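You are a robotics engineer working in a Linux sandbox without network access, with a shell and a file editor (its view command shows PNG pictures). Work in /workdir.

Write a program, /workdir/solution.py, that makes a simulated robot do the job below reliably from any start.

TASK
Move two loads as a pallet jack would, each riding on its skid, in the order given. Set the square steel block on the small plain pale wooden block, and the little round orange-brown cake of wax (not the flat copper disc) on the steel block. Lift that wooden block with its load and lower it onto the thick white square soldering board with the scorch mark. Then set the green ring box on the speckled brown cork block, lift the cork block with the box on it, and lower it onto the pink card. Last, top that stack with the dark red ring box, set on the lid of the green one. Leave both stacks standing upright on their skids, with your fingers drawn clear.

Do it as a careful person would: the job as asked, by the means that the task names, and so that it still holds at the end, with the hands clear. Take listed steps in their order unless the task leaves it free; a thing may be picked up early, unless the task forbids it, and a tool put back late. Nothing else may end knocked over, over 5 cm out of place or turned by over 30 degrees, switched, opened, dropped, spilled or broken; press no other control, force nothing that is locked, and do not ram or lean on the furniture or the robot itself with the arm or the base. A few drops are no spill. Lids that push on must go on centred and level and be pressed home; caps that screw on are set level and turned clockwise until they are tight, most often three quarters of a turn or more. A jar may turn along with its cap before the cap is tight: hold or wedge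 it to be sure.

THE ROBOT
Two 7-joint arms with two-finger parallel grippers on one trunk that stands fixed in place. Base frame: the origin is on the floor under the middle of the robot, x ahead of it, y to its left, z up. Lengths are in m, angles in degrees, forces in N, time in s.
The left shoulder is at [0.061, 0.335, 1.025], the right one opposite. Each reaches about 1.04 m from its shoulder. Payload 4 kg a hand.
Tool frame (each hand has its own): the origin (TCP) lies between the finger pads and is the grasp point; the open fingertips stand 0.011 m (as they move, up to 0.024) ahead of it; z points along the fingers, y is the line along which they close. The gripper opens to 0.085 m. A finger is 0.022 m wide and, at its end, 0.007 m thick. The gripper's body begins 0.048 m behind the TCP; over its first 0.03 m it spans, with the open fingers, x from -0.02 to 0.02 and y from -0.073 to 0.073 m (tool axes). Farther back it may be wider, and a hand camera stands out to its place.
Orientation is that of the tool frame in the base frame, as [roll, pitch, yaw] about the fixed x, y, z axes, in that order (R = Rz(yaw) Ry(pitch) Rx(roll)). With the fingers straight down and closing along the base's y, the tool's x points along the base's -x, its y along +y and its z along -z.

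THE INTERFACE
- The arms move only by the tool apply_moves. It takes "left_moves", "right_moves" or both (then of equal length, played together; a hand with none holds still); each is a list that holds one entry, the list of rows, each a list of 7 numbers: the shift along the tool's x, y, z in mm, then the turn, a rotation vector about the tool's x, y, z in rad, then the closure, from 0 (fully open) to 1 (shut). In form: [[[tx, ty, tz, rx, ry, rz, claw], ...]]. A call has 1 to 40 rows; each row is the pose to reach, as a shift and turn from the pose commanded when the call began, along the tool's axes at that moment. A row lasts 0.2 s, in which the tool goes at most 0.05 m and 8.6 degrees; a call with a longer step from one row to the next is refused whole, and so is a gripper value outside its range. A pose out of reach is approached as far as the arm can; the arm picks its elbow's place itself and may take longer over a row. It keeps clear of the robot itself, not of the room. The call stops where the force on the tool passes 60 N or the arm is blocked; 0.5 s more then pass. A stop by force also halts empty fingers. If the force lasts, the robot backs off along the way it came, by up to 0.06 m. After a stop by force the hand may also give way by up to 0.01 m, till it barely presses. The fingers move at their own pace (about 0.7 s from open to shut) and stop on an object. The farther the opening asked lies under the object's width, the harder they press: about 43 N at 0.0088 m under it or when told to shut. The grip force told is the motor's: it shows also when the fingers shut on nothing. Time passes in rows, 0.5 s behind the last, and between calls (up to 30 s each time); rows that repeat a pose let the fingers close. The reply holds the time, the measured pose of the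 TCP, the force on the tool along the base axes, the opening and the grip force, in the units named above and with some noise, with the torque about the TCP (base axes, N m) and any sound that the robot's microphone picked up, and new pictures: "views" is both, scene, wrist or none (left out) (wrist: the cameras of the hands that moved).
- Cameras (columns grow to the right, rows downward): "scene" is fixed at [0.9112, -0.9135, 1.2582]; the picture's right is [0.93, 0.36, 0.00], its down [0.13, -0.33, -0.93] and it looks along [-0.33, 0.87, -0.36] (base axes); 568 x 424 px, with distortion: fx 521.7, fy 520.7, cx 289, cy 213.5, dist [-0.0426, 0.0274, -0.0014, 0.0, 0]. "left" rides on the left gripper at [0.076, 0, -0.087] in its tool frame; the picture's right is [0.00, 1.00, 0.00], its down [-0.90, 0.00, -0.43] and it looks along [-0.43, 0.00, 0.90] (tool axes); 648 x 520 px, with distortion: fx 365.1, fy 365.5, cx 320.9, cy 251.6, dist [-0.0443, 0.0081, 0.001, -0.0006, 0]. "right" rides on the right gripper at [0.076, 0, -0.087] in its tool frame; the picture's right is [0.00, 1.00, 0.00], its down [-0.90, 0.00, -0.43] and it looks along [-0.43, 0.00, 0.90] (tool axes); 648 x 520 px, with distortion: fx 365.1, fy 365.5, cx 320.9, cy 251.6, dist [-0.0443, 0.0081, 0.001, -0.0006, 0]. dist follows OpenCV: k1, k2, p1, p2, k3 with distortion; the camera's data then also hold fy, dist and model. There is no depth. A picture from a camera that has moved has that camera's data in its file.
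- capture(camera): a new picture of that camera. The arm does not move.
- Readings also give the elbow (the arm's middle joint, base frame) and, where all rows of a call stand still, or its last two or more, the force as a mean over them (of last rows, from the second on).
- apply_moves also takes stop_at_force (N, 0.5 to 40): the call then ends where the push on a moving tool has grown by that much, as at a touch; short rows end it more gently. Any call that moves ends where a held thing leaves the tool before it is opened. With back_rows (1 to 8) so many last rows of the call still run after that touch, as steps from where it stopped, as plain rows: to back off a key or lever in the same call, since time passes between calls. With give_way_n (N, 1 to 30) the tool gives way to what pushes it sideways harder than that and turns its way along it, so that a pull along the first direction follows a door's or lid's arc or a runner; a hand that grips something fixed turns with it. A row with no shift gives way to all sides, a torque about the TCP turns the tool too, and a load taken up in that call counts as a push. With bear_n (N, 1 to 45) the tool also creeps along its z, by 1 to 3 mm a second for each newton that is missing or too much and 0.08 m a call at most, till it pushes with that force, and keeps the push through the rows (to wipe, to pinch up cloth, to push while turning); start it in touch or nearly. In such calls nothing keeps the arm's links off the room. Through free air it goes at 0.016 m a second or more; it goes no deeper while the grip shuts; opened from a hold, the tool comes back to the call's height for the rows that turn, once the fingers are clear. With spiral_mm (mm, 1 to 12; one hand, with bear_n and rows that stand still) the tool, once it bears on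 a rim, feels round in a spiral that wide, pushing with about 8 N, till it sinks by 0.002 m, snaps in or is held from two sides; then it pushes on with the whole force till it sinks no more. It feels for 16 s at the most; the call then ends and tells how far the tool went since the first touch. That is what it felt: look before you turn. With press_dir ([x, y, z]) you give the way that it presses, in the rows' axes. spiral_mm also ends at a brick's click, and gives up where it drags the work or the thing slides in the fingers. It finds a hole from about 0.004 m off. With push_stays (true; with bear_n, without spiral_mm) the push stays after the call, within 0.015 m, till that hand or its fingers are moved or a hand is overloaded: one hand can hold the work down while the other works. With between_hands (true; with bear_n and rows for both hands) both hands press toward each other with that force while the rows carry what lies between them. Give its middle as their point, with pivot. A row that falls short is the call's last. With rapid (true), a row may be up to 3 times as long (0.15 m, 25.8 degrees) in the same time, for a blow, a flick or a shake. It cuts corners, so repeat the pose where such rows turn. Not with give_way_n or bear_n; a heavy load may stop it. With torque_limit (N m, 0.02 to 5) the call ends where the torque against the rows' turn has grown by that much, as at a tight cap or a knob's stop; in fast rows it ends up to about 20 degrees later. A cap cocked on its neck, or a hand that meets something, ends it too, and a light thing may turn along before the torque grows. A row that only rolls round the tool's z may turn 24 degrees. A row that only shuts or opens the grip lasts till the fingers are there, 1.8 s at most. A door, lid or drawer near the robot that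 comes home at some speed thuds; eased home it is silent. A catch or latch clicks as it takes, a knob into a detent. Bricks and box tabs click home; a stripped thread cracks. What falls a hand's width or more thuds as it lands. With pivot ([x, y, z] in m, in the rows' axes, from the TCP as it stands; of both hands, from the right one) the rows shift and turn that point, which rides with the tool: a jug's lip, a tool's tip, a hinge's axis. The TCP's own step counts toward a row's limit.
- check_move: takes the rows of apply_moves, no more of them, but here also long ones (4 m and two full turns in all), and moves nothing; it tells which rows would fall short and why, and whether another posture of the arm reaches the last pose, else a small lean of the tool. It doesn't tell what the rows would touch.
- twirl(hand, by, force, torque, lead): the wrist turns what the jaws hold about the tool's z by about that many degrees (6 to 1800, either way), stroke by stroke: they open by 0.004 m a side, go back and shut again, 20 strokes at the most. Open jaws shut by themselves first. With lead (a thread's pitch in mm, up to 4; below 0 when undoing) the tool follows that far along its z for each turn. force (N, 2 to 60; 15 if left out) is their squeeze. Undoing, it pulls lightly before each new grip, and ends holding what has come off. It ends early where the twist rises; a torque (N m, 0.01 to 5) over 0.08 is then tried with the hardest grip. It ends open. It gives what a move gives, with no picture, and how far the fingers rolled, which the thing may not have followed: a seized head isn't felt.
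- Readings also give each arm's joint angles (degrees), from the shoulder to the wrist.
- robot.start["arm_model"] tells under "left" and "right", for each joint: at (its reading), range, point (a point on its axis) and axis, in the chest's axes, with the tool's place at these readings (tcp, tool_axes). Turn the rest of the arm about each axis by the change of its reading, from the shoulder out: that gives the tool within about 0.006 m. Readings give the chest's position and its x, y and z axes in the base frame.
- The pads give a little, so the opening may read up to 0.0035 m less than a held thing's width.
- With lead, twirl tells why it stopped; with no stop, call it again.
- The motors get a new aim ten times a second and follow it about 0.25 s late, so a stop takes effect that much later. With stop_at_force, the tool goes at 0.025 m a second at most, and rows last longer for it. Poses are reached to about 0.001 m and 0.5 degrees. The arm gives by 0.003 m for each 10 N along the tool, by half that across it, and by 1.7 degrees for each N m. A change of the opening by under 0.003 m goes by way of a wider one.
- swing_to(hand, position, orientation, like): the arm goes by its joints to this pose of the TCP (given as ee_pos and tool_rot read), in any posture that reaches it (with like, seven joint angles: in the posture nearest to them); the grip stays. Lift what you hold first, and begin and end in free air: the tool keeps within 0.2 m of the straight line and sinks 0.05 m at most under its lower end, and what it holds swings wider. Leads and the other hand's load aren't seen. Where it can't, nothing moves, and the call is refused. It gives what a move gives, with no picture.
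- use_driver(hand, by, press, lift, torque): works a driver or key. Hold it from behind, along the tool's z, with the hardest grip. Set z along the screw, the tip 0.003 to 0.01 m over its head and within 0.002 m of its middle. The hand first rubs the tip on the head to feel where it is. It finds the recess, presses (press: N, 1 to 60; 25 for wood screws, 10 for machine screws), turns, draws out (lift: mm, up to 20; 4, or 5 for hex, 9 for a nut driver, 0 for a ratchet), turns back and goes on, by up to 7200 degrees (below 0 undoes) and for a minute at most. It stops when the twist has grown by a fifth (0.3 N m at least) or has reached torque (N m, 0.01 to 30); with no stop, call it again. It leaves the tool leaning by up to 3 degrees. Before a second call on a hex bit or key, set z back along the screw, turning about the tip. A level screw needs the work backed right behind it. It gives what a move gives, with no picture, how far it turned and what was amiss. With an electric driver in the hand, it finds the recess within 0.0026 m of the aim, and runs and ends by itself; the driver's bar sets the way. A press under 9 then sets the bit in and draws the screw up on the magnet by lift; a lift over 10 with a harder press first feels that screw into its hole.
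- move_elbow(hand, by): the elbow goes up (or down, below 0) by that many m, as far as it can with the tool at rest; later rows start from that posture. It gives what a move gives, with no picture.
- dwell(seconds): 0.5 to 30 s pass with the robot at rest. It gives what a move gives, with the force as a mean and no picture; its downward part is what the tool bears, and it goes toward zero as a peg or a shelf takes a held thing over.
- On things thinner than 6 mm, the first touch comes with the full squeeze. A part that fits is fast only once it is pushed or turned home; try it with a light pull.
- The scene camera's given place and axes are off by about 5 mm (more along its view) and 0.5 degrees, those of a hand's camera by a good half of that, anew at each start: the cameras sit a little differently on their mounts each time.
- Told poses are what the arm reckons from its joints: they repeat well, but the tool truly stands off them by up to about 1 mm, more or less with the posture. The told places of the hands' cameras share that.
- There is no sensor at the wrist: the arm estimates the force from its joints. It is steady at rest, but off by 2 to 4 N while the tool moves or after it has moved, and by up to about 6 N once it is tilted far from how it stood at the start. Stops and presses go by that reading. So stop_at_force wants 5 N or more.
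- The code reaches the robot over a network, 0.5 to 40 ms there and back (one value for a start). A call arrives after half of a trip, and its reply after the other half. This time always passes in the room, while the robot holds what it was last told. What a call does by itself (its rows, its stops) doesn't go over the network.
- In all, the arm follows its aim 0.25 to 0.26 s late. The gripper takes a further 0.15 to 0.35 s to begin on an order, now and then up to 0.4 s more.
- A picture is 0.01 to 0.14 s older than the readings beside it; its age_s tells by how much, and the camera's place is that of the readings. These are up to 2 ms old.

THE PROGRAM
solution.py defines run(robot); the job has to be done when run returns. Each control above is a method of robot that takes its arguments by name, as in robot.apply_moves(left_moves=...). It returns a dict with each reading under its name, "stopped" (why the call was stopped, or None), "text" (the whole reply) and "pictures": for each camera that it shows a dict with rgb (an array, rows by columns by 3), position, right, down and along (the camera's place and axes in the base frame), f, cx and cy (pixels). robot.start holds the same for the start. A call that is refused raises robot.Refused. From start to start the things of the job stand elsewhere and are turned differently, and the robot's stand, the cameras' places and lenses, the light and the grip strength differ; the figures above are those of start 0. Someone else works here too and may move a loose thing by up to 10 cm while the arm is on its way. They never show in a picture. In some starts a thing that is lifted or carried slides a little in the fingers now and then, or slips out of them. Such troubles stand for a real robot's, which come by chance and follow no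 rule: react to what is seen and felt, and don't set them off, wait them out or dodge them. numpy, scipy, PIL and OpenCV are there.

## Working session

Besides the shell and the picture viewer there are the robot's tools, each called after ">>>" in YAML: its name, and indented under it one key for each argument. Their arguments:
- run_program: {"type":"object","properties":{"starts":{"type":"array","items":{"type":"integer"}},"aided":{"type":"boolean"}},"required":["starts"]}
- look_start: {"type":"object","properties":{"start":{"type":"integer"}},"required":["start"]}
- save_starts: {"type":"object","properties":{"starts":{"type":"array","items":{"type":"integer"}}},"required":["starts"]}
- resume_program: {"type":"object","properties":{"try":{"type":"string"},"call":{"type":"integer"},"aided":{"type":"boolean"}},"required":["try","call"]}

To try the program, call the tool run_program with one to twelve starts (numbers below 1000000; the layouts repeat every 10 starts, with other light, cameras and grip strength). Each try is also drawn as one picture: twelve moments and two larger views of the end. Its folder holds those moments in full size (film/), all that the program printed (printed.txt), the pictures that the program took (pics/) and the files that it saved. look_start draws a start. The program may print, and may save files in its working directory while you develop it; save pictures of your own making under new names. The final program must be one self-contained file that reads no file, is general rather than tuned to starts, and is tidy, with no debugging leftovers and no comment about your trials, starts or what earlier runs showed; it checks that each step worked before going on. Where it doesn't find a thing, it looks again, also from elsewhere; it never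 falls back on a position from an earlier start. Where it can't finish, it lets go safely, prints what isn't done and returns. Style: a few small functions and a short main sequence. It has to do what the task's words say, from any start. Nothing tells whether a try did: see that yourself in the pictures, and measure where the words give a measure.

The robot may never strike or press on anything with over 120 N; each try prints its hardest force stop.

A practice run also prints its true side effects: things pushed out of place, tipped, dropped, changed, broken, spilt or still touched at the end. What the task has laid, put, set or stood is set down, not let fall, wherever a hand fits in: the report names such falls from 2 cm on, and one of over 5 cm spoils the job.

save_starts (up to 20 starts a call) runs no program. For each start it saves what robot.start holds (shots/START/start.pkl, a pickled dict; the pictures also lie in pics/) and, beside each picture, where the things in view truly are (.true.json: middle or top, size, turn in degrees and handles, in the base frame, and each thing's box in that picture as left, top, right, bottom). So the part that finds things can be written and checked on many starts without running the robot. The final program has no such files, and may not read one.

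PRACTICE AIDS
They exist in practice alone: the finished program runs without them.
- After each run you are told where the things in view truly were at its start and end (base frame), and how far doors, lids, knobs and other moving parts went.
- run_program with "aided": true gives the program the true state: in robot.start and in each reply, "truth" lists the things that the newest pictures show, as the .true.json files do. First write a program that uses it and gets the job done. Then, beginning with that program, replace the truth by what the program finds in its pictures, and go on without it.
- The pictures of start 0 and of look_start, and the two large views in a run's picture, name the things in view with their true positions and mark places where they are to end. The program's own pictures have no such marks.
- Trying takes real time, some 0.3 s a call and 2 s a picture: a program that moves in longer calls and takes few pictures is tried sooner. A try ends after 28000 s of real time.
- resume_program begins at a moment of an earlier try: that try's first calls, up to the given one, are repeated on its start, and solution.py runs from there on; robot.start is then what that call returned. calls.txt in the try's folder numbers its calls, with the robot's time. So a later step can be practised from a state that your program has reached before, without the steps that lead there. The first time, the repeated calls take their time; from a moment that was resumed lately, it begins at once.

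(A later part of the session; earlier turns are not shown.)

View /workdir/dev/a.png

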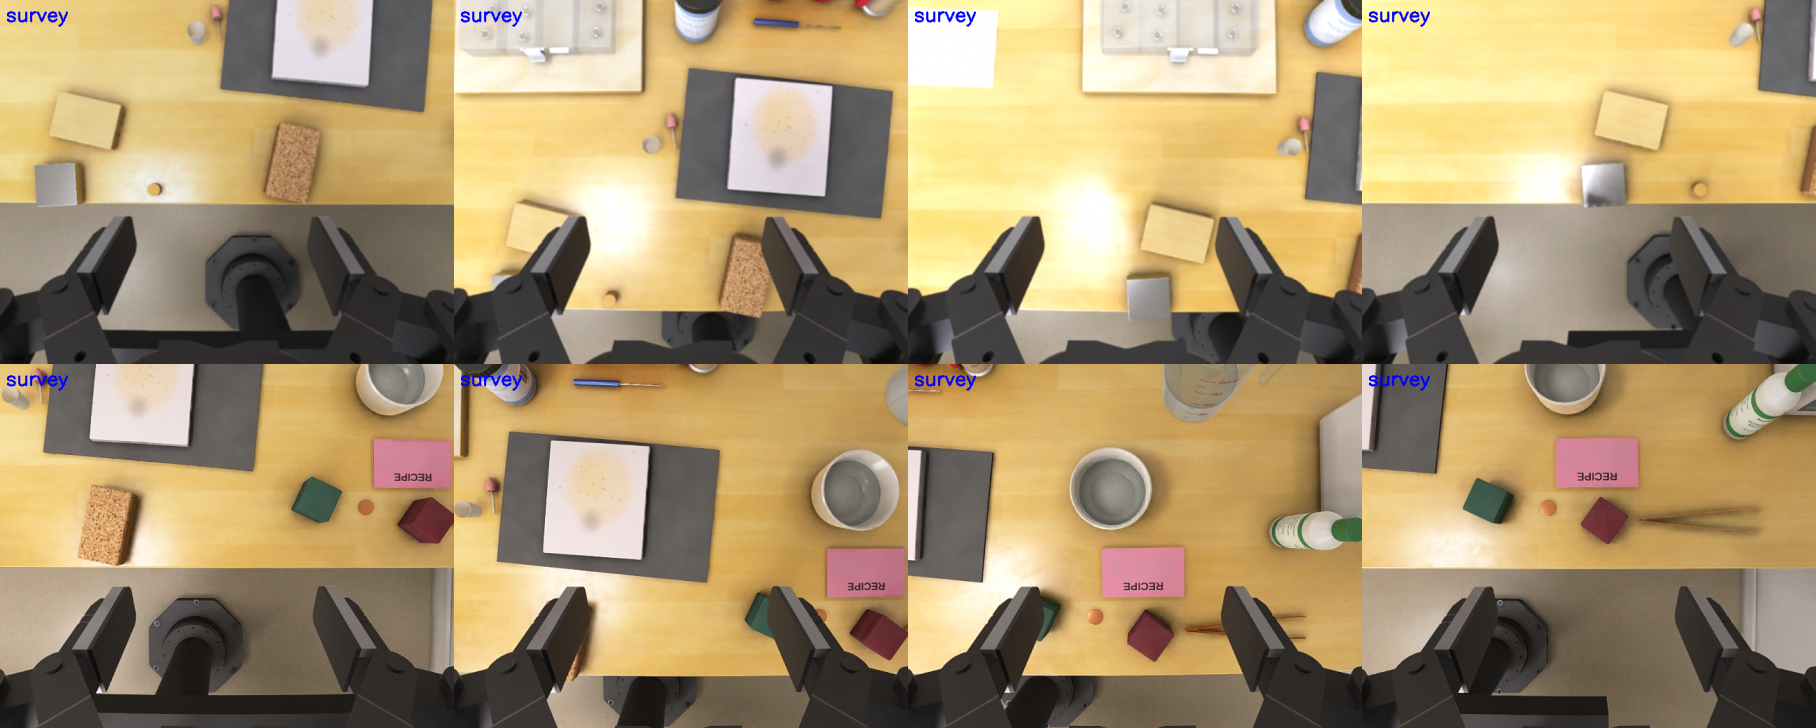

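View /workdir/dev/b.png

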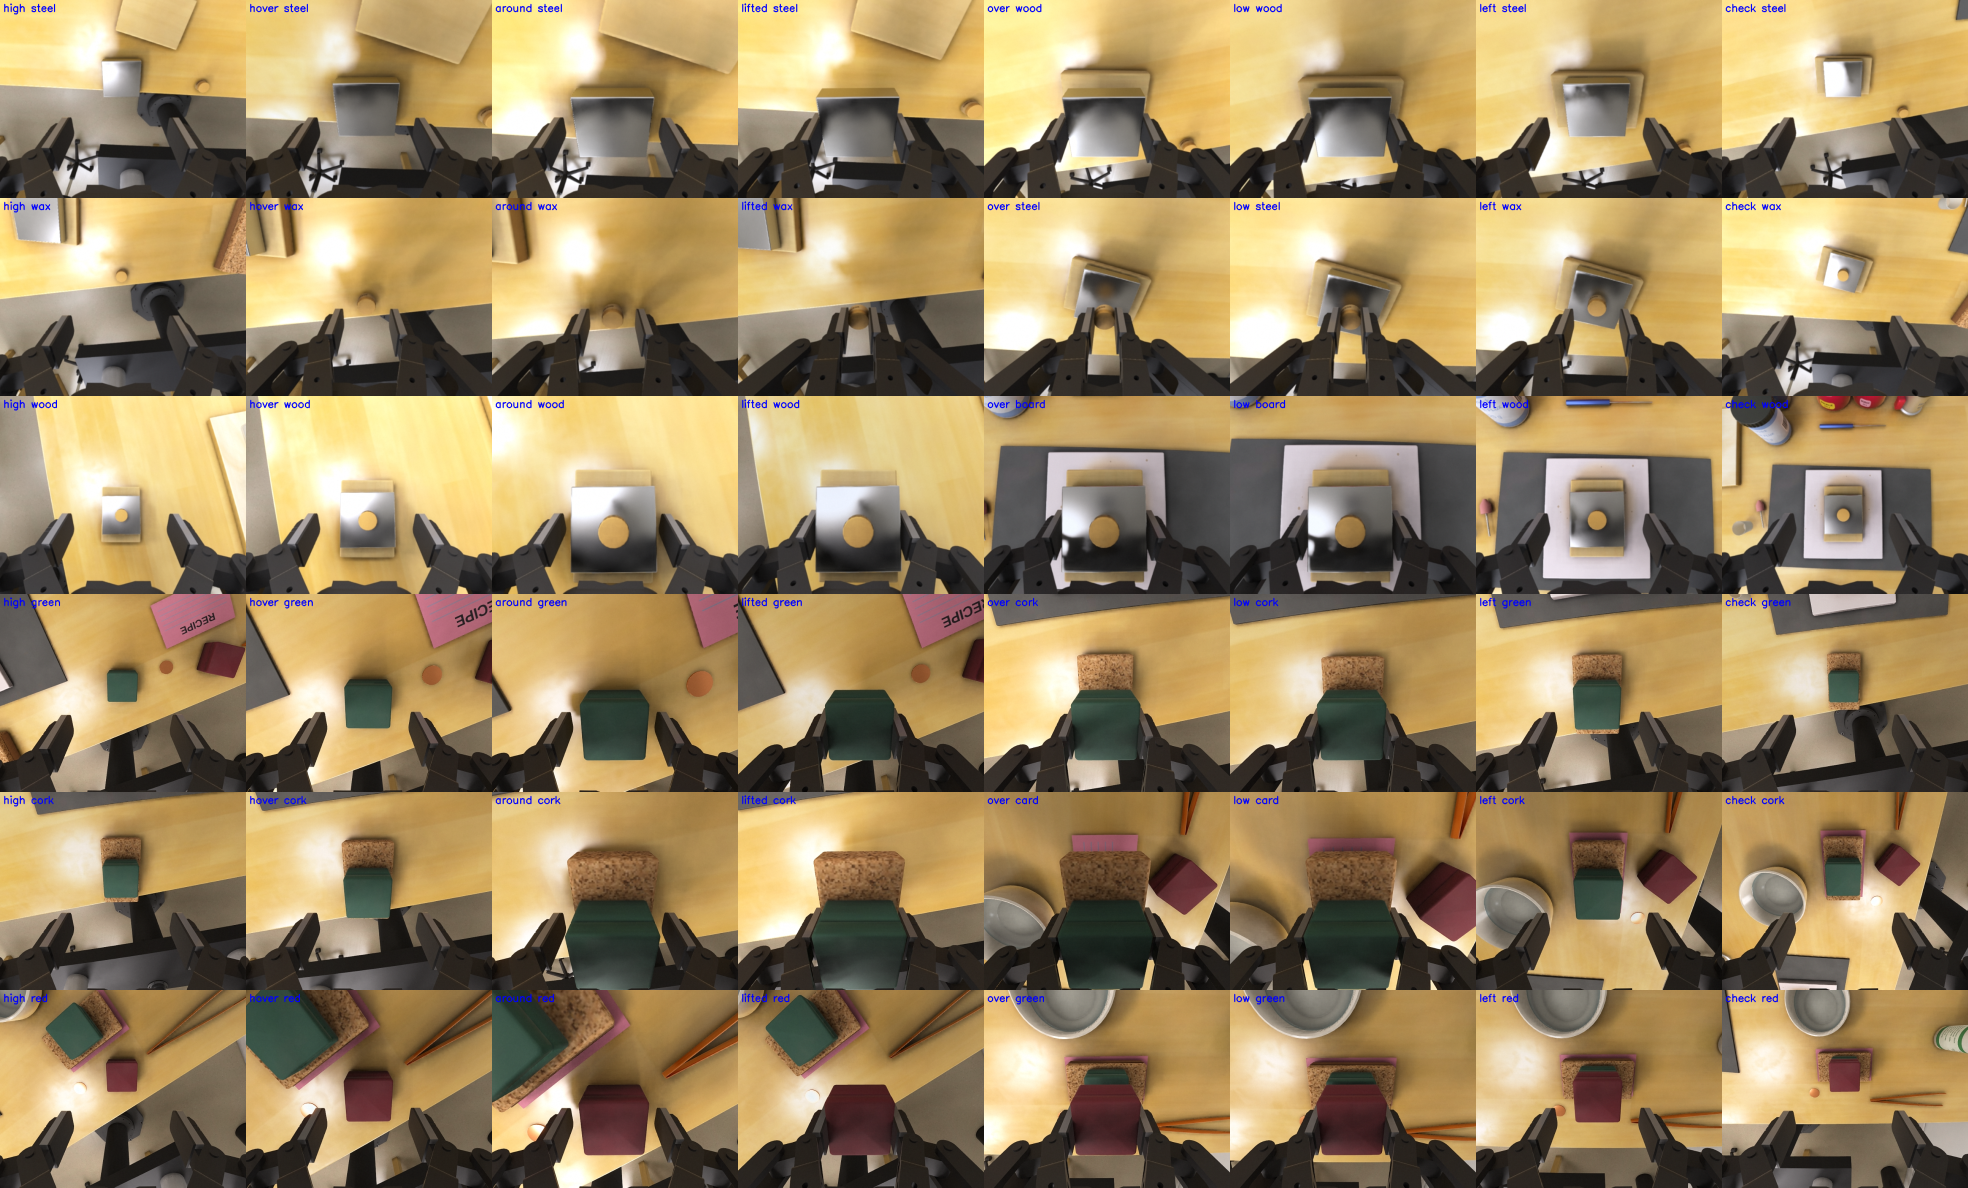

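>>> run_program:
  starts: [20,21,22,23,24,25,26,27,28,29,30,31]
  aided: true

```text
start 20: the program ran to its end; ended at 227 s after 95 calls; force stops 0; side effects: none; picture: runs/007_start20/film.png
truly, at the start (base frame, m): steel bench block middle [0.587, 0.345, 0.862], turned 95.0 degrees; wooden block middle [0.591, 0.185, 0.861], turned -126.0 degrees; beeswax cake middle [0.822, 0.195, 0.86], turned -64.0 degrees; steel bench block top [0.587, 0.345, 0.872], turned 87.0 degrees; soldering board top [0.801, -0.065, 0.868], turned -90.0 degrees; ring box middle [0.6, -0.149, 0.865], turned 140.0 degrees; sanding block middle [0.599, 0.03, 0.868], turned 23.0 degrees; index card middle [0.78, -0.305, 0.854], turned -3.0 degrees; ring box middle [0.615, -0.457, 0.865], turned 159.0 degrees; green ring box lid middle [0.6, -0.149, 0.885], turned to -0.0 degrees (shut 0.0, open 95.0); copper blank middle [0.62, -0.41, 0.854], turned -90.0 degrees; red ring box lid middle [0.615, -0.457, 0.885], turned to -0.0 degrees (shut 0.0, open 95.0)
truly, at the end (base frame, m): steel bench block middle [0.8, -0.066, 0.893], turned -4.0 degrees; wooden block middle [0.801, -0.065, 0.876], turned 175.0 degrees; beeswax cake middle [0.801, -0.066, 0.91], turned -125.0 degrees; steel bench block top [0.8, -0.066, 0.903], turned -12.0 degrees; soldering board top [0.801, -0.065, 0.868], turned -90.0 degrees; ring box middle [0.779, -0.305, 0.897], turned 87.0 degrees; sanding block middle [0.78, -0.305, 0.87], turned -3.0 degrees; index card middle [0.78, -0.305, 0.854], turned -2.0 degrees; ring box middle [0.78, -0.305, 0.933], turned 177.0 degrees; green ring box lid middle [0.779, -0.305, 0.917], turned to -0.0 degrees (shut 0.0, open 95.0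); copper blank middle [0.62, -0.41, 0.854], turned -90.0 degrees; copper tongs middle [0.591, -0.645, 0.858], turned -90.0 degrees; tongs leg middle [0.61, -0.639, 0.858], turned to -0.0 degrees (shut 0.0, open 10.0); red ring box lid middle [0.78, -0.305, 0.953], turned to -0.0 degrees (shut 0.0, open 95.0); quench bowl middle [0.81, -0.44, 0.878], turned -90.0 degrees
truly, parts that move: green ring box lid turns from 0 (shut) to 95 (open) degrees: -0 at the start, -0 to 28.1 on the way, -0 at the end; red ring box lid turns from 0 (shut) to 95 (open) degrees: -0 at the start, -0 to 0.1 on the way, -0 at the end; tongs leg turns from 0 (shut) to 10 (open) degrees: -0 at the start, -0 to -0 on the way, -0 at the end; findings box catch turns from 0 (shut) to 80 (open) degrees: -0 at the start, -0 to -0 on the way, -0 at the end; findings box lid turns from 0 (shut) to 100 (open) degrees: -0 at the start, -0 to -0 on the way, -0 at the end; igniter button slides from 0 (shut) to 5 (open) mm: -0 at the start, -0 to -0 on the way, -0 at the end
TROUBLE moved

start 21: the program ran to its end; ended at 223 s after 89 calls; force stops 0; side effects: none; picture: runs/007_start21/film.png
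truly, at the start (base frame, m): steel bench block middle [0.542, 0.421, 0.862], turned 130.0 degrees; wooden block middle [0.671, 0.286, 0.861], turned -15.0 degrees; beeswax cake middle [0.825, 0.117, 0.86], turned -161.0 degrees; steel bench block top [0.542, 0.421, 0.872], turned 122.0 degrees; soldering board top [0.751, -0.065, 0.868], turned -90.0 degrees; ring box middle [0.653, -0.371, 0.865], turned 14.0 degrees; sanding block middle [0.53, 0.128, 0.868], turned 82.0 degrees; index card middle [0.553, -0.13, 0.854], turned -26.0 degrees; ring box middle [0.641, -0.508, 0.865], turned 85.0 degrees; green ring box lid middle [0.653, -0.371, 0.885], turned to -0.0 degrees (shut 0.0, open 95.0); copper blank middle [0.57, -0.41, 0.854], turned -90.0 degrees; small cup middle [0.736, 0.132, 0.866], turned -90.0 degrees; polishing point middle [0.759, 0.1, 0.86], turned -82.0 degrees; soldering board middle [0.751, -0.065, 0.862], turned -94.0 degrees; slate tile middle [0.742, -0.078, 0.855], turned -96.0 degrees
truly, at the end (base frame, m): steel bench block middle [0.751, -0.065, 0.893], turned 86.0 degrees; wooden block middle [0.752, -0.065, 0.876], turned -4.0 degrees; beeswax cake middle [0.752, -0.066, 0.91], turned -139.0 degrees; steel bench block top [0.751, -0.065, 0.903], turned 78.0 degrees; soldering board top [0.751, -0.065, 0.868], turned -90.0 degrees; ring box middle [0.554, -0.13, 0.897], turned 154.0 degrees; sanding block middle [0.554, -0.13, 0.87], turned 154.0 degrees; index card middle [0.553, -0.13, 0.854], turned -26.0 degrees; ring box middle [0.554, -0.13, 0.933], turned 64.0 degrees; green ring box lid middle [0.554, -0.13, 0.917], turned to -0.0 degrees (shut 0.0, open 95.0); copper blank middle [0.57, -0.41, 0.854], turned -90.0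 degrees; copper tongs middle [0.541, -0.645, 0.858], turned -90.0 degrees; tongs leg middle [0.56, -0.639, 0.858], turned to -0.0 degrees (shut 0.0, open 10.0); bottle cap middle [0.7, -0.705, 0.979], turned -90.0 degrees; red ring box lid middle [0.554, -0.13, 0.953], turned to -0.0 degrees (shut 0.0, open 95.0); quench bowl middle [0.76, -0.44, 0.878], turned -90.0 degrees
truly, parts that move: green ring box lid turns from 0 (shut) to 95 (open) degrees: -0 at the start, -0 to -0 on the way, -0 at the end; red ring box lid turns from 0 (shut) to 95 (open) degrees: -0 at the start, -0 to -0 on the way, -0 at the end; tongs leg turns from 0 (shut) to 10 (open) degrees: -0 at the start, -0 to -0 on the way, -0 at the end; findings box catch turns from 0 (shut) to 80 (open) degrees: -0 at the start, -0 to -0 on the way, -0 at the end; igniter button slides from 0 (shut) to 5 (open) mm: -0 at the start, -0 to -0 on the way, -0 at the end; findings box lid turns from 0 (shut) to 100 (open) degrees: -0 at the start, -0 to -0 on the way, -0 at the end

start 22: the program ran to its end; ended at 279 s after 123 calls; force stops 0; side effects: none; picture: runs/007_start22/film.png
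truly, at the start (base frame, m): steel bench block middle [0.505, 0.395, 0.862], turned -87.0 degrees; wooden block middle [0.604, 0.352, 0.861], turned -103.0 degrees; beeswax cake middle [0.498, 0.246, 0.86], turned 128.0 degrees; steel bench block top [0.505, 0.395, 0.872], turned -95.0 degrees; soldering board top [0.751, -0.015, 0.868], turned -90.0 degrees; ring box middle [0.577, -0.274, 0.865], turned 155.0 degrees; sanding block middle [0.54, 0.036, 0.868], turned -12.0 degrees; index card middle [0.639, -0.435, 0.854], turned 90.0 degrees; ring box middle [0.548, -0.444, 0.865], turned -126.0 degrees; green ring box lid middle [0.577, -0.274, 0.885], turned to -0.0 degrees (shut 0.0, open 95.0); copper blank middle [0.57, -0.36, 0.854], turned -90.0 degrees; red ring box lid middle [0.548, -0.444, 0.885], turned to -0.0 degrees (shut 0.0, open 95.0); small cup middle [0.736, 0.182, 0.866], turned -90.0 degrees
truly, at the end (base frame, m): steel bench block middle [0.752, -0.014, 0.893], turned -93.0 degrees; wooden block middle [0.751, -0.015, 0.876], turned 176.0 degrees; beeswax cake middle [0.751, -0.014, 0.91], turned 57.0 degrees; steel bench block top [0.752, -0.014, 0.903], turned -101.0 degrees; soldering board top [0.751, -0.015, 0.868], turned -90.0 degrees; ring box middle [0.64, -0.434, 0.897], turned 90.0 degrees; sanding block middle [0.64, -0.434, 0.87], turned -89.0 degrees; index card middle [0.639, -0.435, 0.854], turned 90.0 degrees; ring box middle [0.64, -0.434, 0.933], turned -90.0 degrees; green ring box lid middle [0.64, -0.434, 0.917], turned to -0.0 degrees (shut 0.0, open 95.0); red ring box lid middle [0.64, -0.434, 0.953], turned to -0.0 degrees (shut 0.0, open 95.0); copper blank middle [0.57, -0.36, 0.854], turned -90.0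 degrees; copper tongs middle [0.541, -0.595, 0.858], turned -90.0 degrees; tongs leg middle [0.56, -0.589, 0.858], turned to -0.0 degrees (shut 0.0, open 10.0); bottle cap middle [0.7, -0.655, 0.979], turned -90.0 degrees; cleaning solution bottle middle [0.7, -0.655, 0.918], turned -90.0 degrees
truly, parts that move: green ring box lid turns from 0 (shut) to 95 (open) degrees: -0 at the start, -0 to -0 on the way, -0 at the end; red ring box lid turns from 0 (shut) to 95 (open) degrees: -0 at the start, -0 to -0 on the way, -0 at the end; tongs leg turns from 0 (shut) to 10 (open) degrees: -0 at the start, -0 to -0 on the way, -0 at the end; findings box catch turns from 0 (shut) to 80 (open) degrees: -0 at the start, -0 to -0 on the way, -0 at the end; igniter button slides from 0 (shut) to 5 (open) mm: -0 at the start, -0 to -0 on the way, -0 at the end
TROUBLE moved
TROUBLE lost
TROUBLE lost
TROUBLE lost

start 23: the program ran to its end; ended at 245 s after 105 calls; force stops 0; side effects: none; picture: runs/007_start23/film.png
truly, at the start (base frame, m): steel bench block middle [0.574, 0.343, 0.862], turned -47.0 degrees; wooden block middle [0.679, 0.151, 0.861], turned -83.0 degrees; beeswax cake middle [0.707, 0.368, 0.86], turned 177.0 degrees; steel bench block top [0.574, 0.343, 0.872], turned -55.0 degrees; soldering board top [0.801, -0.065, 0.868], turned -90.0 degrees; ring box middle [0.622, -0.185, 0.865], turned -110.0 degrees; sanding block middle [0.577, 0.021, 0.868], turned 77.0 degrees; index card middle [0.71, -0.29, 0.854], turned 0.0 degrees; ring box middle [0.615, -0.339, 0.865], turned -12.0 degrees; green ring box lid middle [0.622, -0.185, 0.885], turned to -0.0 degrees (shut 0.0, open 95.0); red ring box lid middle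 [0.615, -0.339, 0.885], turned to -0.0 degrees (shut 0.0, open 95.0); copper blank middle [0.62, -0.41, 0.854], turned -90.0 degrees; slate tile middle [0.792, -0.078, 0.855], turned -96.0 degrees; small cup middle [0.786, 0.132, 0.866], turned -90.0 degrees; soldering board middle [0.801, -0.065, 0.862], turned -94.0 degrees
truly, at the end (base frame, m): steel bench block middle [0.801, -0.065, 0.893], turned -4.0 degrees; wooden block middle [0.801, -0.065, 0.876], turned -4.0 degrees; beeswax cake middle [0.801, -0.065, 0.91], turned -109.0 degrees; steel bench block top [0.801, -0.065, 0.903], turned -12.0 degrees; soldering board top [0.801, -0.065, 0.868], turned -90.0 degrees; ring box middle [0.711, -0.29, 0.897], turned 179.0 degrees; sanding block middle [0.71, -0.29, 0.87], turned -1.0 degrees; index card middle [0.71, -0.29, 0.854], turned 0.0 degrees; ring box middle [0.711, -0.289, 0.933], turned 0.0 degrees; green ring box lid middle [0.711, -0.29, 0.917], turned to -0.0 degrees (shut 0.0, open 95.0); copper blank middle [0.62, -0.41, 0.854], turned -90.0 degrees; red ring box lid middle [0.711, -0.289, 0.953], turned to -0.0 degrees (shut 0.0, open 95.0); copper tongs middle [0.591, -0.645, 0.858], turned -90.0 degrees; tongs leg middle [0.61, -0.639, 0.858], turned to -0.0 degrees (shut 0.0, open 10.0); quench bowl middle [0.81, -0.44, 0.878], turned -90.0 degrees
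truly, parts that move: green ring box lid turns from 0 (shut) to 95 (open) degrees: -0 at the start, -0 to -0 on the way, -0 at the end; red ring box lid turns from 0 (shut) to 95 (open) degrees: -0 at the start, -0 to 0.1 on the way, -0 at the end; findings box catch turns from 0 (shut) to 80 (open) degrees: -0 at the start, -0 to -0 on the way, -0 at the end; tongs leg turns from 0 (shut) to 10 (open) degrees: -0 at the start, -0 to -0 on the way, -0 at the end; findings box lid turns from 0 (shut) to 100 (open) degrees: -0 at the start, -0 to -0 on the way, -0 at the end; igniter button slides from 0 (shut) to 5 (open) mm: -0 at the start, -0 to -0 on the way, -0 at the end; gas slider slides from 0 (shut) to 8 (open) mm: 0 at the start, 0 to 0 on the way, 0 at the end
TROUBLE lost
TROUBLE moved

start 24: the program ran to its end; ended at 229 s after 97 calls; force stops 0; side effects: none; picture: runs/007_start24/film.png
truly, at the start (base frame, m): steel bench block middle [0.722, 0.441, 0.862], turned 94.0 degrees; wooden block middle [0.717, 0.24, 0.861], turned -117.0 degrees; beeswax cake middle [0.634, 0.248, 0.86], turned 2.0 degrees; steel bench block top [0.722, 0.441, 0.872], turned 86.0 degrees; soldering board top [0.801, -0.115, 0.868], turned -90.0 degrees; ring box middle [0.556, -0.189, 0.865], turned -68.0 degrees; sanding block middle [0.588, -0.092, 0.868], turned -172.0 degrees; index card middle [0.692, -0.338, 0.854], turned -172.0 degrees; ring box middle [0.684, -0.447, 0.865], turned 114.0 degrees; green ring box lid middle [0.556, -0.189, 0.885], turned to -0.0 degrees (shut 0.0, open 95.0); copper blank middle [0.62, -0.46, 0.854], turned -90.0 degrees; red ring box lid middle [0.684, -0.447, 0.885], turned to -0.0 degrees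 (shut 0.0, open 95.0)
truly, at the end (base frame, m): steel bench block middle [0.801, -0.115, 0.893], turned -4.0 degrees; wooden block middle [0.801, -0.115, 0.876], turned 177.0 degrees; beeswax cake middle [0.801, -0.116, 0.91], turned -64.0 degrees; steel bench block top [0.801, -0.115, 0.903], turned -12.0 degrees; soldering board top [0.801, -0.115, 0.868], turned -90.0 degrees; ring box middle [0.692, -0.337, 0.897], turned -83.0 degrees; sanding block middle [0.692, -0.338, 0.87], turned -172.0 degrees; index card middle [0.692, -0.338, 0.854], turned -172.0 degrees; ring box middle [0.693, -0.336, 0.933], turned 97.0 degrees; green ring box lid middle [0.692, -0.337, 0.917], turned to -0.0 degrees (shut 0.0, open 95.0); red ring box lid middle [0.693, -0.336, 0.953], turned to -0.0 degrees (shut 0.0, open 95.0); copper blank middle [0.62, -0.46, 0.854], turned -90.0 degrees; copper tongs middle [0.591, -0.695, 0.858], turned -90.0 degrees; tongs leg middle [0.61, -0.689, 0.858], turned to -0.0 degrees (shut 0.0, open 10.0); quench bowl middle [0.81, -0.49, 0.878], turned -90.0 degrees
truly, parts that move: green ring box lid turns from 0 (shut) to 95 (open) degrees: -0 at the start, -0 to 0.1 on the way, -0 at the end; red ring box lid turns from 0 (shut) to 95 (open) degrees: -0 at the start, -0 to -0 on the way, -0 at the end; tongs leg turns from 0 (shut) to 10 (open) degrees: -0 at the start, -0 to -0 on the way, -0 at the end; findings box catch turns from 0 (shut) to 80 (open) degrees: -0 at the start, -0 to -0 on the way, -0 at the end; findings box lid turns from 0 (shut) to 100 (open) degrees: -0 at the start, -0 to -0 on the way, -0 at the end; igniter button slides from 0 (shut) to 5 (open) mm: -0 at the start, -0 to -0 on the way, -0 at the end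; gas slider slides from 0 (shut) to 8 (open) mm: 0 at the start, 0 to 0 on the way, 0 at the end
TROUBLE grip

start 25: the program ran to its end; ended at 222 s after 89 calls; force stops 0; side effects: none; picture: runs/007_start25/film.png
truly, at the start (base frame, m): steel bench block middle [0.799, 0.216, 0.862], turned 154.0 degrees; wooden block middle [0.631, 0.184, 0.861], turned 43.0 degrees; beeswax cake middle [0.71, 0.338, 0.86], turned 163.0 degrees; steel bench block top [0.799, 0.216, 0.872], turned 146.0 degrees; soldering board top [0.801, -0.065, 0.868], turned -90.0 degrees; ring box middle [0.613, -0.218, 0.865], turned -75.0 degrees; sanding block middle [0.591, -0.113, 0.868], turned 93.0 degrees; index card middle [0.767, -0.328, 0.854], turned -3.0 degrees; ring box middle [0.557, -0.499, 0.865], turned -76.0 degrees; green ring box lid middle [0.613, -0.218, 0.885], turned to -0.0 degrees (shut 0.0, open 95.0); red ring box lid middle [0.557, -0.499, 0.885], turned to -0.0 degrees (shut 0.0, open 95.0); copper blank middle [0.62, -0.41, 0.854], turned -90.0 degrees
truly, at the end (base frame, m): steel bench block middle [0.801, -0.064, 0.893], turned 86.0 degrees; wooden block middle [0.801, -0.064, 0.876], turned -4.0 degrees; beeswax cake middle [0.801, -0.064, 0.91], turned 102.0 degrees; steel bench block top [0.801, -0.064, 0.903], turned 78.0 degrees; soldering board top [0.801, -0.065, 0.868], turned -90.0 degrees; ring box middle [0.767, -0.328, 0.897], turned -93.0 degrees; sanding block middle [0.767, -0.327, 0.87], turned -3.0 degrees; index card middle [0.767, -0.328, 0.854], turned -3.0 degrees; ring box middle [0.768, -0.328, 0.933], turned -93.0 degrees; green ring box lid middle [0.767, -0.328, 0.917], turned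 to -0.0 degrees (shut 0.0, open 95.0); copper blank middle [0.62, -0.41, 0.854], turned -90.0 degrees; copper tongs middle [0.591, -0.645, 0.858], turned -90.0 degrees; tongs leg middle [0.61, -0.639, 0.858], turned to -0.0 degrees (shut 0.0, open 10.0); red ring box lid middle [0.768, -0.328, 0.953], turned to -0.0 degrees (shut 0.0, open 95.0); bottle cap middle [0.75, -0.705, 0.979], turned -90.0 degrees; quench bowl middle [0.81, -0.44, 0.878], turned -90.0 degrees
truly, parts that move: green ring box lid turns from 0 (shut) to 95 (open) degrees: -0 at the start, -0 to -0 on the way, -0 at the end; red ring box lid turns from 0 (shut) to 95 (open) degrees: -0 at the start, -0 to -0 on the way, -0 at the end; tongs leg turns from 0 (shut) to 10 (open) degrees: -0 at the start, -0 to -0 on the way, -0 at the end; findings box catch turns from 0 (shut) to 80 (open) degrees: -0 at the start, -0 to -0 on the way, -0 at the end; igniter button slides from 0 (shut) to 5 (open) mm: -0 at the start, -0 to -0 on the way, -0 at the end; findings box lid turns from 0 (shut) to 100 (open) degrees: -0 at the start, -0 to -0 on the way, -0 at the end

start 26: the program ran to its end; ended at 215 s after 89 calls; force stops 0; side effects: none; picture: runs/007_start26/film.png
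truly, at the start (base frame, m): steel bench block middle [0.695, 0.39, 0.862], turned -141.0 degrees; wooden block middle [0.652, 0.225, 0.861], turned 89.0 degrees; beeswax cake middle [0.751, 0.303, 0.86], turned 29.0 degrees; steel bench block top [0.695, 0.39, 0.872], turned -149.0 degrees; soldering board top [0.751, -0.015, 0.868], turned -90.0 degrees; ring box middle [0.519, -0.352, 0.865], turned 65.0 degrees; sanding block middle [0.564, 0.005, 0.868], turned -68.0 degrees; index card middle [0.561, -0.128, 0.856], turned -166.0 degrees; ring box middle [0.653, -0.328, 0.865], turned 153.0 degrees; green ring box lid middle [0.519, -0.352, 0.885], turned to -0.0 degrees (shut 0.0, open 95.0); copper blank middle [0.57, -0.36, 0.854], turned -90.0 degrees; red ring box lid middle [0.653, -0.328, 0.885], turned to -0.0 degrees (shut 0.0, open 95.0); slate tile middle [0.742, -0.028, 0.855], turned -96.0 degrees; soldering board middle [0.751, -0.015, 0.862], turned -94.0 degrees; quench bowl middle [0.76, -0.39, 0.878], turned -90.0 degrees
truly, at the end (base frame, m): steel bench block middle [0.75, -0.015, 0.893], turned -94.0 degrees; wooden block middle [0.751, -0.016, 0.876], turned 176.0 degrees; beeswax cake middle [0.751, -0.015, 0.91], turned 115.0 degrees; steel bench block top [0.75, -0.015, 0.903], turned -102.0 degrees; soldering board top [0.751, -0.015, 0.868], turned -90.0 degrees; ring box middle [0.56, -0.13, 0.899], turned 13.0 degrees; sanding block middle [0.561, -0.129, 0.872], turned -166.0 degrees; index card middle [0.561, -0.127, 0.856], turned -167.0 degrees; ring box middle [0.56, -0.13, 0.934], turned -166.0 degrees; green ring box lid middle [0.56, -0.13, 0.918], turned to -0.0 degrees (shut 0.0, open 95.0); copper blank middle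 [0.57, -0.36, 0.854], turned -90.0 degrees; copper tongs middle [0.541, -0.595, 0.858], turned -90.0 degrees; tongs leg middle [0.56, -0.589, 0.858], turned to -0.0 degrees (shut 0.0, open 10.0); bottle cap middle [0.7, -0.655, 0.979], turned -90.0 degrees; red ring box lid middle [0.56, -0.13, 0.954], turned to -0.0 degrees (shut 0.0, open 95.0); cleaning solution bottle middle [0.7, -0.655, 0.918], turned -90.0 degrees
truly, parts that move: green ring box lid turns from 0 (shut) to 95 (open) degrees: -0 at the start, -0 to 0.1 on the way, -0 at the end; red ring box lid turns from 0 (shut) to 95 (open) degrees: -0 at the start, -0 to -0 on the way, -0 at the end; tongs leg turns from 0 (shut) to 10 (open) degrees: -0 at the start, -0 to -0 on the way, -0 at the end; findings box catch turns from 0 (shut) to 80 (open) degrees: -0 at the start, -0 to -0 on the way, -0 at the end; igniter button slides from 0 (shut) to 5 (open) mm: -0 at the start, -0 to -0 on the way, -0 at the end; findings box lid turns from 0 (shut) to 100 (open) degrees: -0 at the start, -0 to -0 on the way, -0 at the end

start 27: the program ran to its end; ended at 227 s after 95 calls; force stops 0; side effects: none; picture: runs/007_start27/film.png
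truly, at the start (base frame, m): steel bench block middle [0.523, 0.316, 0.862], turned -170.0 degrees; wooden block middle [0.665, 0.284, 0.861], turned 37.0 degrees; beeswax cake middle [0.655, 0.117, 0.86], turned -17.0 degrees; steel bench block top [0.523, 0.316, 0.872], turned -178.0 degrees; soldering board top [0.751, -0.065, 0.868], turned -90.0 degrees; ring box middle [0.583, -0.007, 0.865], turned -88.0 degrees; sanding block middle [0.544, 0.098, 0.868], turned -152.0 degrees; index card middle [0.651, -0.293, 0.856], turned -160.0 degrees; ring box middle [0.523, -0.095, 0.865], turned 165.0 degrees; green ring box lid middle [0.583, -0.007, 0.885], turned to -0.0 degrees (shut 0.0, open 95.0); red ring box lid middle [0.523, -0.095, 0.885], turned to -0.0 degrees (shut 0.0, open 95.0); copper blank middle [0.57, -0.41, 0.854], turned -90.0 degrees; slate tile middle [0.742, -0.078, 0.855], turned -96.0 degrees; soldering board middle [0.751, -0.065, 0.862], turned -94.0 degrees; small cup middle [0.736, 0.132, 0.866], turned -90.0 degrees
truly, at the end (base frame, m): steel bench block middle [0.751, -0.065, 0.893], turned 176.0 degrees; wooden block middle [0.751, -0.065, 0.876], turned -4.0 degrees; beeswax cake middle [0.75, -0.064, 0.91], turned -49.0 degrees; steel bench block top [0.751, -0.065, 0.903], turned 168.0 degrees; soldering board top [0.751, -0.065, 0.868], turned -90.0 degrees; ring box middle [0.651, -0.294, 0.898], turned -71.0 degrees; sanding block middle [0.651, -0.294, 0.871], turned -161.0 degrees; index card middle [0.651, -0.293, 0.856], turned -163.0 degrees; ring box middle [0.651, -0.294, 0.934], turned -160.0 degrees; green ring box lid middle [0.65, -0.294, 0.918], turned to -0.0 degrees (shut 0.0, open 95.0); red ring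 box lid middle [0.651, -0.294, 0.954], turned to -0.0 degrees (shut 0.0, open 95.0); copper blank middle [0.57, -0.41, 0.854], turned -90.0 degrees; copper tongs middle [0.541, -0.645, 0.858], turned -90.0 degrees; tongs leg middle [0.56, -0.639, 0.858], turned to -0.0 degrees (shut 0.0, open 10.0); bottle cap middle [0.7, -0.705, 0.979], turned -90.0 degrees; quench bowl middle [0.76, -0.44, 0.878], turned -90.0 degrees
truly, parts that move: green ring box lid turns from 0 (shut) to 95 (open) degrees: -0 at the start, -0 to -0 on the way, -0 at the end; red ring box lid turns from 0 (shut) to 95 (open) degrees: -0 at the start, -0 to -0 on the way, -0 at the end; tongs leg turns from 0 (shut) to 10 (open) degrees: -0 at the start, -0 to -0 on the way, -0 at the end; findings box catch turns from 0 (shut) to 80 (open) degrees: -0 at the start, -0 to -0 on the way, -0 at the end; igniter button slides from 0 (shut) to 5 (open) mm: -0 at the start, -0 to -0 on the way, -0 at the end; findings box lid turns from 0 (shut) to 100 (open) degrees: -0 at the start, -0 to -0 on the way, -0 at the end
TROUBLE moved

start 28: the program ran to its end; ended at 219 s after 89 calls; force stops 0; side effects: none; picture: runs/007_start28/film.png
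truly, at the start (base frame, m): steel bench block middle [0.603, 0.445, 0.862], turned -157.0 degrees; wooden block middle [0.67, 0.184, 0.861], turned -110.0 degrees; beeswax cake middle [0.839, 0.364, 0.86], turned 81.0 degrees; steel bench block top [0.603, 0.445, 0.872], turned -165.0 degrees; soldering board top [0.801, -0.065, 0.868], turned -90.0 degrees; ring box middle [0.551, -0.133, 0.865], turned -85.0 degrees; sanding block middle [0.594, -0.015, 0.868], turned 87.0 degrees; index card middle [0.628, -0.492, 0.854], turned 177.0 degrees; ring box middle [0.632, -0.196, 0.865], turned -125.0 degrees; green ring box lid middle [0.551, -0.133, 0.885], turned to -0.0 degrees (shut 0.0, open 95.0); red ring box lid middle [0.632, -0.196, 0.885], turned to -0.0 degrees (shut 0.0, open 95.0); small cup middle [0.786, 0.132, 0.866], turned -90.0 degrees; copper blank middle [0.62, -0.41, 0.854], turned -90.0 degrees; polishing point middle [0.809, 0.1, 0.86], turned -82.0 degrees
truly, at the end (base frame, m): steel bench block middle [0.799, -0.064, 0.893], turned 86.0 degrees; wooden block middle [0.799, -0.064, 0.876], turned 176.0 degrees; beeswax cake middle [0.799, -0.064, 0.91], turned -3.0 degrees; steel bench block top [0.799, -0.064, 0.903], turned 78.0 degrees; soldering board top [0.801, -0.065, 0.868], turned -90.0 degrees; ring box middle [0.628, -0.492, 0.897], turned 176.0 degrees; sanding block middle [0.628, -0.492, 0.87], turned -3.0 degrees; index card middle [0.628, -0.492, 0.854], turned 177.0 degrees; ring box middle [0.628, -0.492, 0.933], turned -94.0 degrees; green ring box lid middle [0.628, -0.492, 0.917], turned to -0.0 degrees (shut 0.0, open 95.0); red ring box lid middle [0.628, -0.492, 0.953], turned to -0.0 degrees (shut 0.0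, open 95.0); copper blank middle [0.62, -0.41, 0.854], turned -90.0 degrees; copper tongs middle [0.591, -0.645, 0.858], turned -90.0 degrees; tongs leg middle [0.61, -0.639, 0.858], turned to -0.0 degrees (shut 0.0, open 10.0); bottle cap middle [0.75, -0.705, 0.979], turned -90.0 degrees; quench bowl middle [0.81, -0.44, 0.878], turned -90.0 degrees
truly, parts that move: green ring box lid turns from 0 (shut) to 95 (open) degrees: -0 at the start, -0 to -0 on the way, -0 at the end; red ring box lid turns from 0 (shut) to 95 (open) degrees: -0 at the start, -0 to -0 on the way, -0 at the end; tongs leg turns from 0 (shut) to 10 (open) degrees: -0 at the start, -0 to -0 on the way, -0 at the end; findings box catch turns from 0 (shut) to 80 (open) degrees: -0 at the start, -0 to -0 on the way, -0 at the end; findings box lid turns from 0 (shut) to 100 (open) degrees: -0 at the start, -0 to -0 on the way, -0 at the end

start 29: the program ran to its end; ended at 232 s after 95 calls; force stops 0; side effects: none; picture: runs/007_start29/film.png
truly, at the start (base frame, m): steel bench block middle [0.794, 0.258, 0.862], turned 165.0 degrees; wooden block middle [0.627, 0.065, 0.861], turned 54.0 degrees; beeswax cake middle [0.87, 0.139, 0.86], turned -133.0 degrees; steel bench block top [0.794, 0.258, 0.872], turned 157.0 degrees; soldering board top [0.851, -0.115, 0.868], turned -90.0 degrees; ring box middle [0.603, -0.192, 0.865], turned 74.0 degrees; sanding block middle [0.628, -0.047, 0.868], turned 175.0 degrees; index card middle [0.829, -0.348, 0.856], turned -29.0 degrees; ring box middle [0.678, -0.376, 0.865], turned 9.0 degrees; green ring box lid middle [0.603, -0.192, 0.885], turned to -0.0 degrees (shut 0.0, open 95.0); red ring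 box lid middle [0.678, -0.376, 0.885], turned to -0.0 degrees (shut 0.0, open 95.0); copper blank middle [0.67, -0.46, 0.854], turned -90.0 degrees
truly, at the end (base frame, m): steel bench block middle [0.851, -0.115, 0.893], turned 86.0 degrees; wooden block middle [0.851, -0.115, 0.876], turned -4.0 degrees; beeswax cake middle [0.851, -0.115, 0.91], turned 162.0 degrees; steel bench block top [0.851, -0.115, 0.903], turned 78.0 degrees; soldering board top [0.851, -0.115, 0.868], turned -90.0 degrees; ring box middle [0.827, -0.351, 0.899], turned 62.0 degrees; sanding block middle [0.827, -0.349, 0.872], turned 153.0 degrees; index card middle [0.829, -0.349, 0.856], turned -28.0 degrees; ring box middle [0.824, -0.351, 0.934], turned -29.0 degrees; green ring box lid middle [0.826, -0.352, 0.918], turned to -0.0 degrees (shut 0.0, open 95.0); copper blank middle [0.67, -0.46, 0.854], turned -90.0 degrees; red ring box lid middle [0.824, -0.352, 0.954], turned to -0.0 degrees (shut 0.0, open 95.0); copper tongs middle [0.641, -0.695, 0.858], turned -90.0 degrees; tongs leg middle [0.66, -0.689, 0.858], turned to -0.0 degrees (shut 0.0, open 10.0)
truly, parts that move: green ring box lid turns from 0 (shut) to 95 (open) degrees: -0 at the start, -0 to -0 on the way, -0 at the end; red ring box lid turns from 0 (shut) to 95 (open) degrees: -0 at the start, -0 to -0 on the way, -0 at the end; tongs leg turns from 0 (shut) to 10 (open) degrees: -0 at the start, -0 to -0 on the way, -0 at the end; findings box catch turns from 0 (shut) to 80 (open) degrees: -0 at the start, -0 to -0 on the way, -0 at the end; findings box lid turns from 0 (shut) to 100 (open) degrees: -0 at the start, -0 to -0 on the way, -0 at the end; igniter button slides from 0 (shut) to 5 (open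) mm: -0 at the start, -0 to -0 on the way, -0 at the end
TROUBLE moved

start 30: the program ran to its end; ended at 214 s after 89 calls; force stops 0; side effects: none; picture: runs/007_start30/film.png
truly, at the start (base frame, m): steel bench block middle [0.587, 0.345, 0.862], turned 95.0 degrees; wooden block middle [0.591, 0.185, 0.861], turned -126.0 degrees; beeswax cake middle [0.822, 0.195, 0.86], turned -64.0 degrees; steel bench block top [0.587, 0.345, 0.872], turned 87.0 degrees; soldering board top [0.801, -0.065, 0.868], turned -90.0 degrees; ring box middle [0.6, -0.149, 0.865], turned 140.0 degrees; sanding block middle [0.599, 0.03, 0.868], turned 23.0 degrees; index card middle [0.78, -0.305, 0.854], turned -2.0 degrees; ring box middle [0.615, -0.457, 0.865], turned 159.0 degrees; green ring box lid middle [0.6, -0.149, 0.885], turned to -0.0 degrees (shut 0.0, open 95.0); copper blank middle [0.62, -0.41, 0.854], turned -90.0 degrees; red ring box lid middle [0.615, -0.457, 0.885], turned to -0.0 degrees (shut 0.0, open 95.0); small cup middle [0.786, 0.132, 0.866], turned -90.0 degrees
truly, at the end (base frame, m): steel bench block middle [0.8, -0.066, 0.893], turned -4.0 degrees; wooden block middle [0.8, -0.065, 0.876], turned 176.0 degrees; beeswax cake middle [0.799, -0.067, 0.91], turned -124.0 degrees; steel bench block top [0.8, -0.066, 0.903], turned -12.0 degrees; soldering board top [0.801, -0.065, 0.868], turned -90.0 degrees; ring box middle [0.78, -0.304, 0.897], turned 89.0 degrees; sanding block middle [0.781, -0.305, 0.87], turned -2.0 degrees; index card middle [0.78, -0.305, 0.854], turned -3.0 degrees; ring box middle [0.78, -0.304, 0.933], turned 179.0 degrees; green ring box lid middle [0.78, -0.304, 0.917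], turned to -0.0 degrees (shut 0.0, open 95.0); copper blank middle [0.62, -0.41, 0.854], turned -90.0 degrees; copper tongs middle [0.591, -0.645, 0.858], turned -90.0 degrees; tongs leg middle [0.61, -0.639, 0.858], turned to -0.0 degrees (shut 0.0, open 10.0); red ring box lid middle [0.78, -0.304, 0.953], turned to -0.0 degrees (shut 0.0, open 95.0); bottle cap middle [0.75, -0.705, 0.979], turned -90.0 degrees; quench bowl middle [0.81, -0.44, 0.878], turned -90.0 degrees
truly, parts that move: green ring box lid turns from 0 (shut) to 95 (open) degrees: -0 at the start, -0 to -0 on the way, -0 at the end; red ring box lid turns from 0 (shut) to 95 (open) degrees: -0 at the start, -0 to -0 on the way, -0 at the end; tongs leg turns from 0 (shut) to 10 (open) degrees: -0 at the start, -0 to -0 on the way, -0 at the end; findings box catch turns from 0 (shut) to 80 (open) degrees: -0 at the start, -0 to -0 on the way, -0 at the end; findings box lid turns from 0 (shut) to 100 (open) degrees: -0 at the start, -0 to -0 on the way, -0 at the end; igniter button slides from 0 (shut) to 5 (open) mm: -0 at the start, -0 to -0 on the way, -0 at the end

start 31: the program ran to its end; ended at 224 s after 89 calls; force stops 0; side effects: none; picture: runs/007_start31/film.png
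truly, at the start (base frame, m): steel bench block middle [0.542, 0.421, 0.862], turned 130.0 degrees; wooden block middle [0.671, 0.286, 0.861], turned -16.0 degrees; beeswax cake middle [0.825, 0.117, 0.86], turned -161.0 degrees; steel bench block top [0.542, 0.421, 0.872], turned 122.0 degrees; soldering board top [0.751, -0.065, 0.868], turned -90.0 degrees; ring box middle [0.653, -0.371, 0.865], turned 14.0 degrees; sanding block middle [0.53, 0.128, 0.868], turned 82.0 degrees; index card middle [0.553, -0.13, 0.854], turned -26.0 degrees; ring box middle [0.641, -0.508, 0.865], turned 85.0 degrees; green ring box lid middle [0.653, -0.371, 0.885], turned to -0.0 degrees (shut 0.0, open 95.0); small cup middle [0.736, 0.132, 0.866], turned -90.0 degrees; polishing point middle [0.759, 0.1, 0.86], turned -82.0 degrees; copper blank middle [0.57, -0.41, 0.854], turned -90.0 degrees; findings box catch middle [0.87, 0.303, 0.883], turned to -0.0 degrees (shut 0.0, open 80.0); soldering board middle [0.751, -0.065, 0.862], turned -94.0 degrees; slate tile middle [0.742, -0.078, 0.855], turned -96.0 degrees
truly, at the end (base frame, m): steel bench block middle [0.751, -0.065, 0.893], turned 87.0 degrees; wooden block middle [0.751, -0.065, 0.876], turned -3.0 degrees; beeswax cake middle [0.752, -0.065, 0.91], turned -139.0 degrees; steel bench block top [0.751, -0.065, 0.903], turned 79.0 degrees; soldering board top [0.751, -0.065, 0.868], turned -90.0 degrees; ring box middle [0.552, -0.13, 0.897], turned 154.0 degrees; sanding block middle [0.552, -0.13, 0.87], turned 154.0 degrees; index card middle [0.553, -0.13, 0.854], turned -26.0 degrees; ring box middle [0.55, -0.13, 0.933], turned 64.0 degrees; green ring box lid middle [0.552, -0.13, 0.917], turned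 to -0.0 degrees (shut 0.0, open 95.0); copper blank middle [0.57, -0.41, 0.854], turned -90.0 degrees; copper tongs middle [0.541, -0.645, 0.858], turned -90.0 degrees; tongs leg middle [0.56, -0.639, 0.858], turned to -0.0 degrees (shut 0.0, open 10.0); bottle cap middle [0.7, -0.705, 0.979], turned -90.0 degrees; red ring box lid middle [0.55, -0.13, 0.953], turned to -0.0 degrees (shut 0.0, open 95.0); quench bowl middle [0.76, -0.44, 0.878], turned -90.0 degrees
truly, parts that move: green ring box lid turns from 0 (shut) to 95 (open) degrees: -0 at the start, -0 to 0.1 on the way, -0 at the end; findings box catch turns from 0 (shut) to 80 (open) degrees: -0 at the start, -0 to -0 on the way, -0 at the end; red ring box lid turns from 0 (shut) to 95 (open) degrees: -0 at the start, -0 to -0 on the way, -0 at the end; tongs leg turns from 0 (shut) to 10 (open) degrees: -0 at the start, -0 to -0 on the way, -0 at the end; igniter button slides from 0 (shut) to 5 (open) mm: -0 at the start, -0 to -0 on the way, -0 at the end; findings box lid turns from 0 (shut) to 100 (open) degrees: -0 at the start, -0 to -0 on the way, -0 at the end
```

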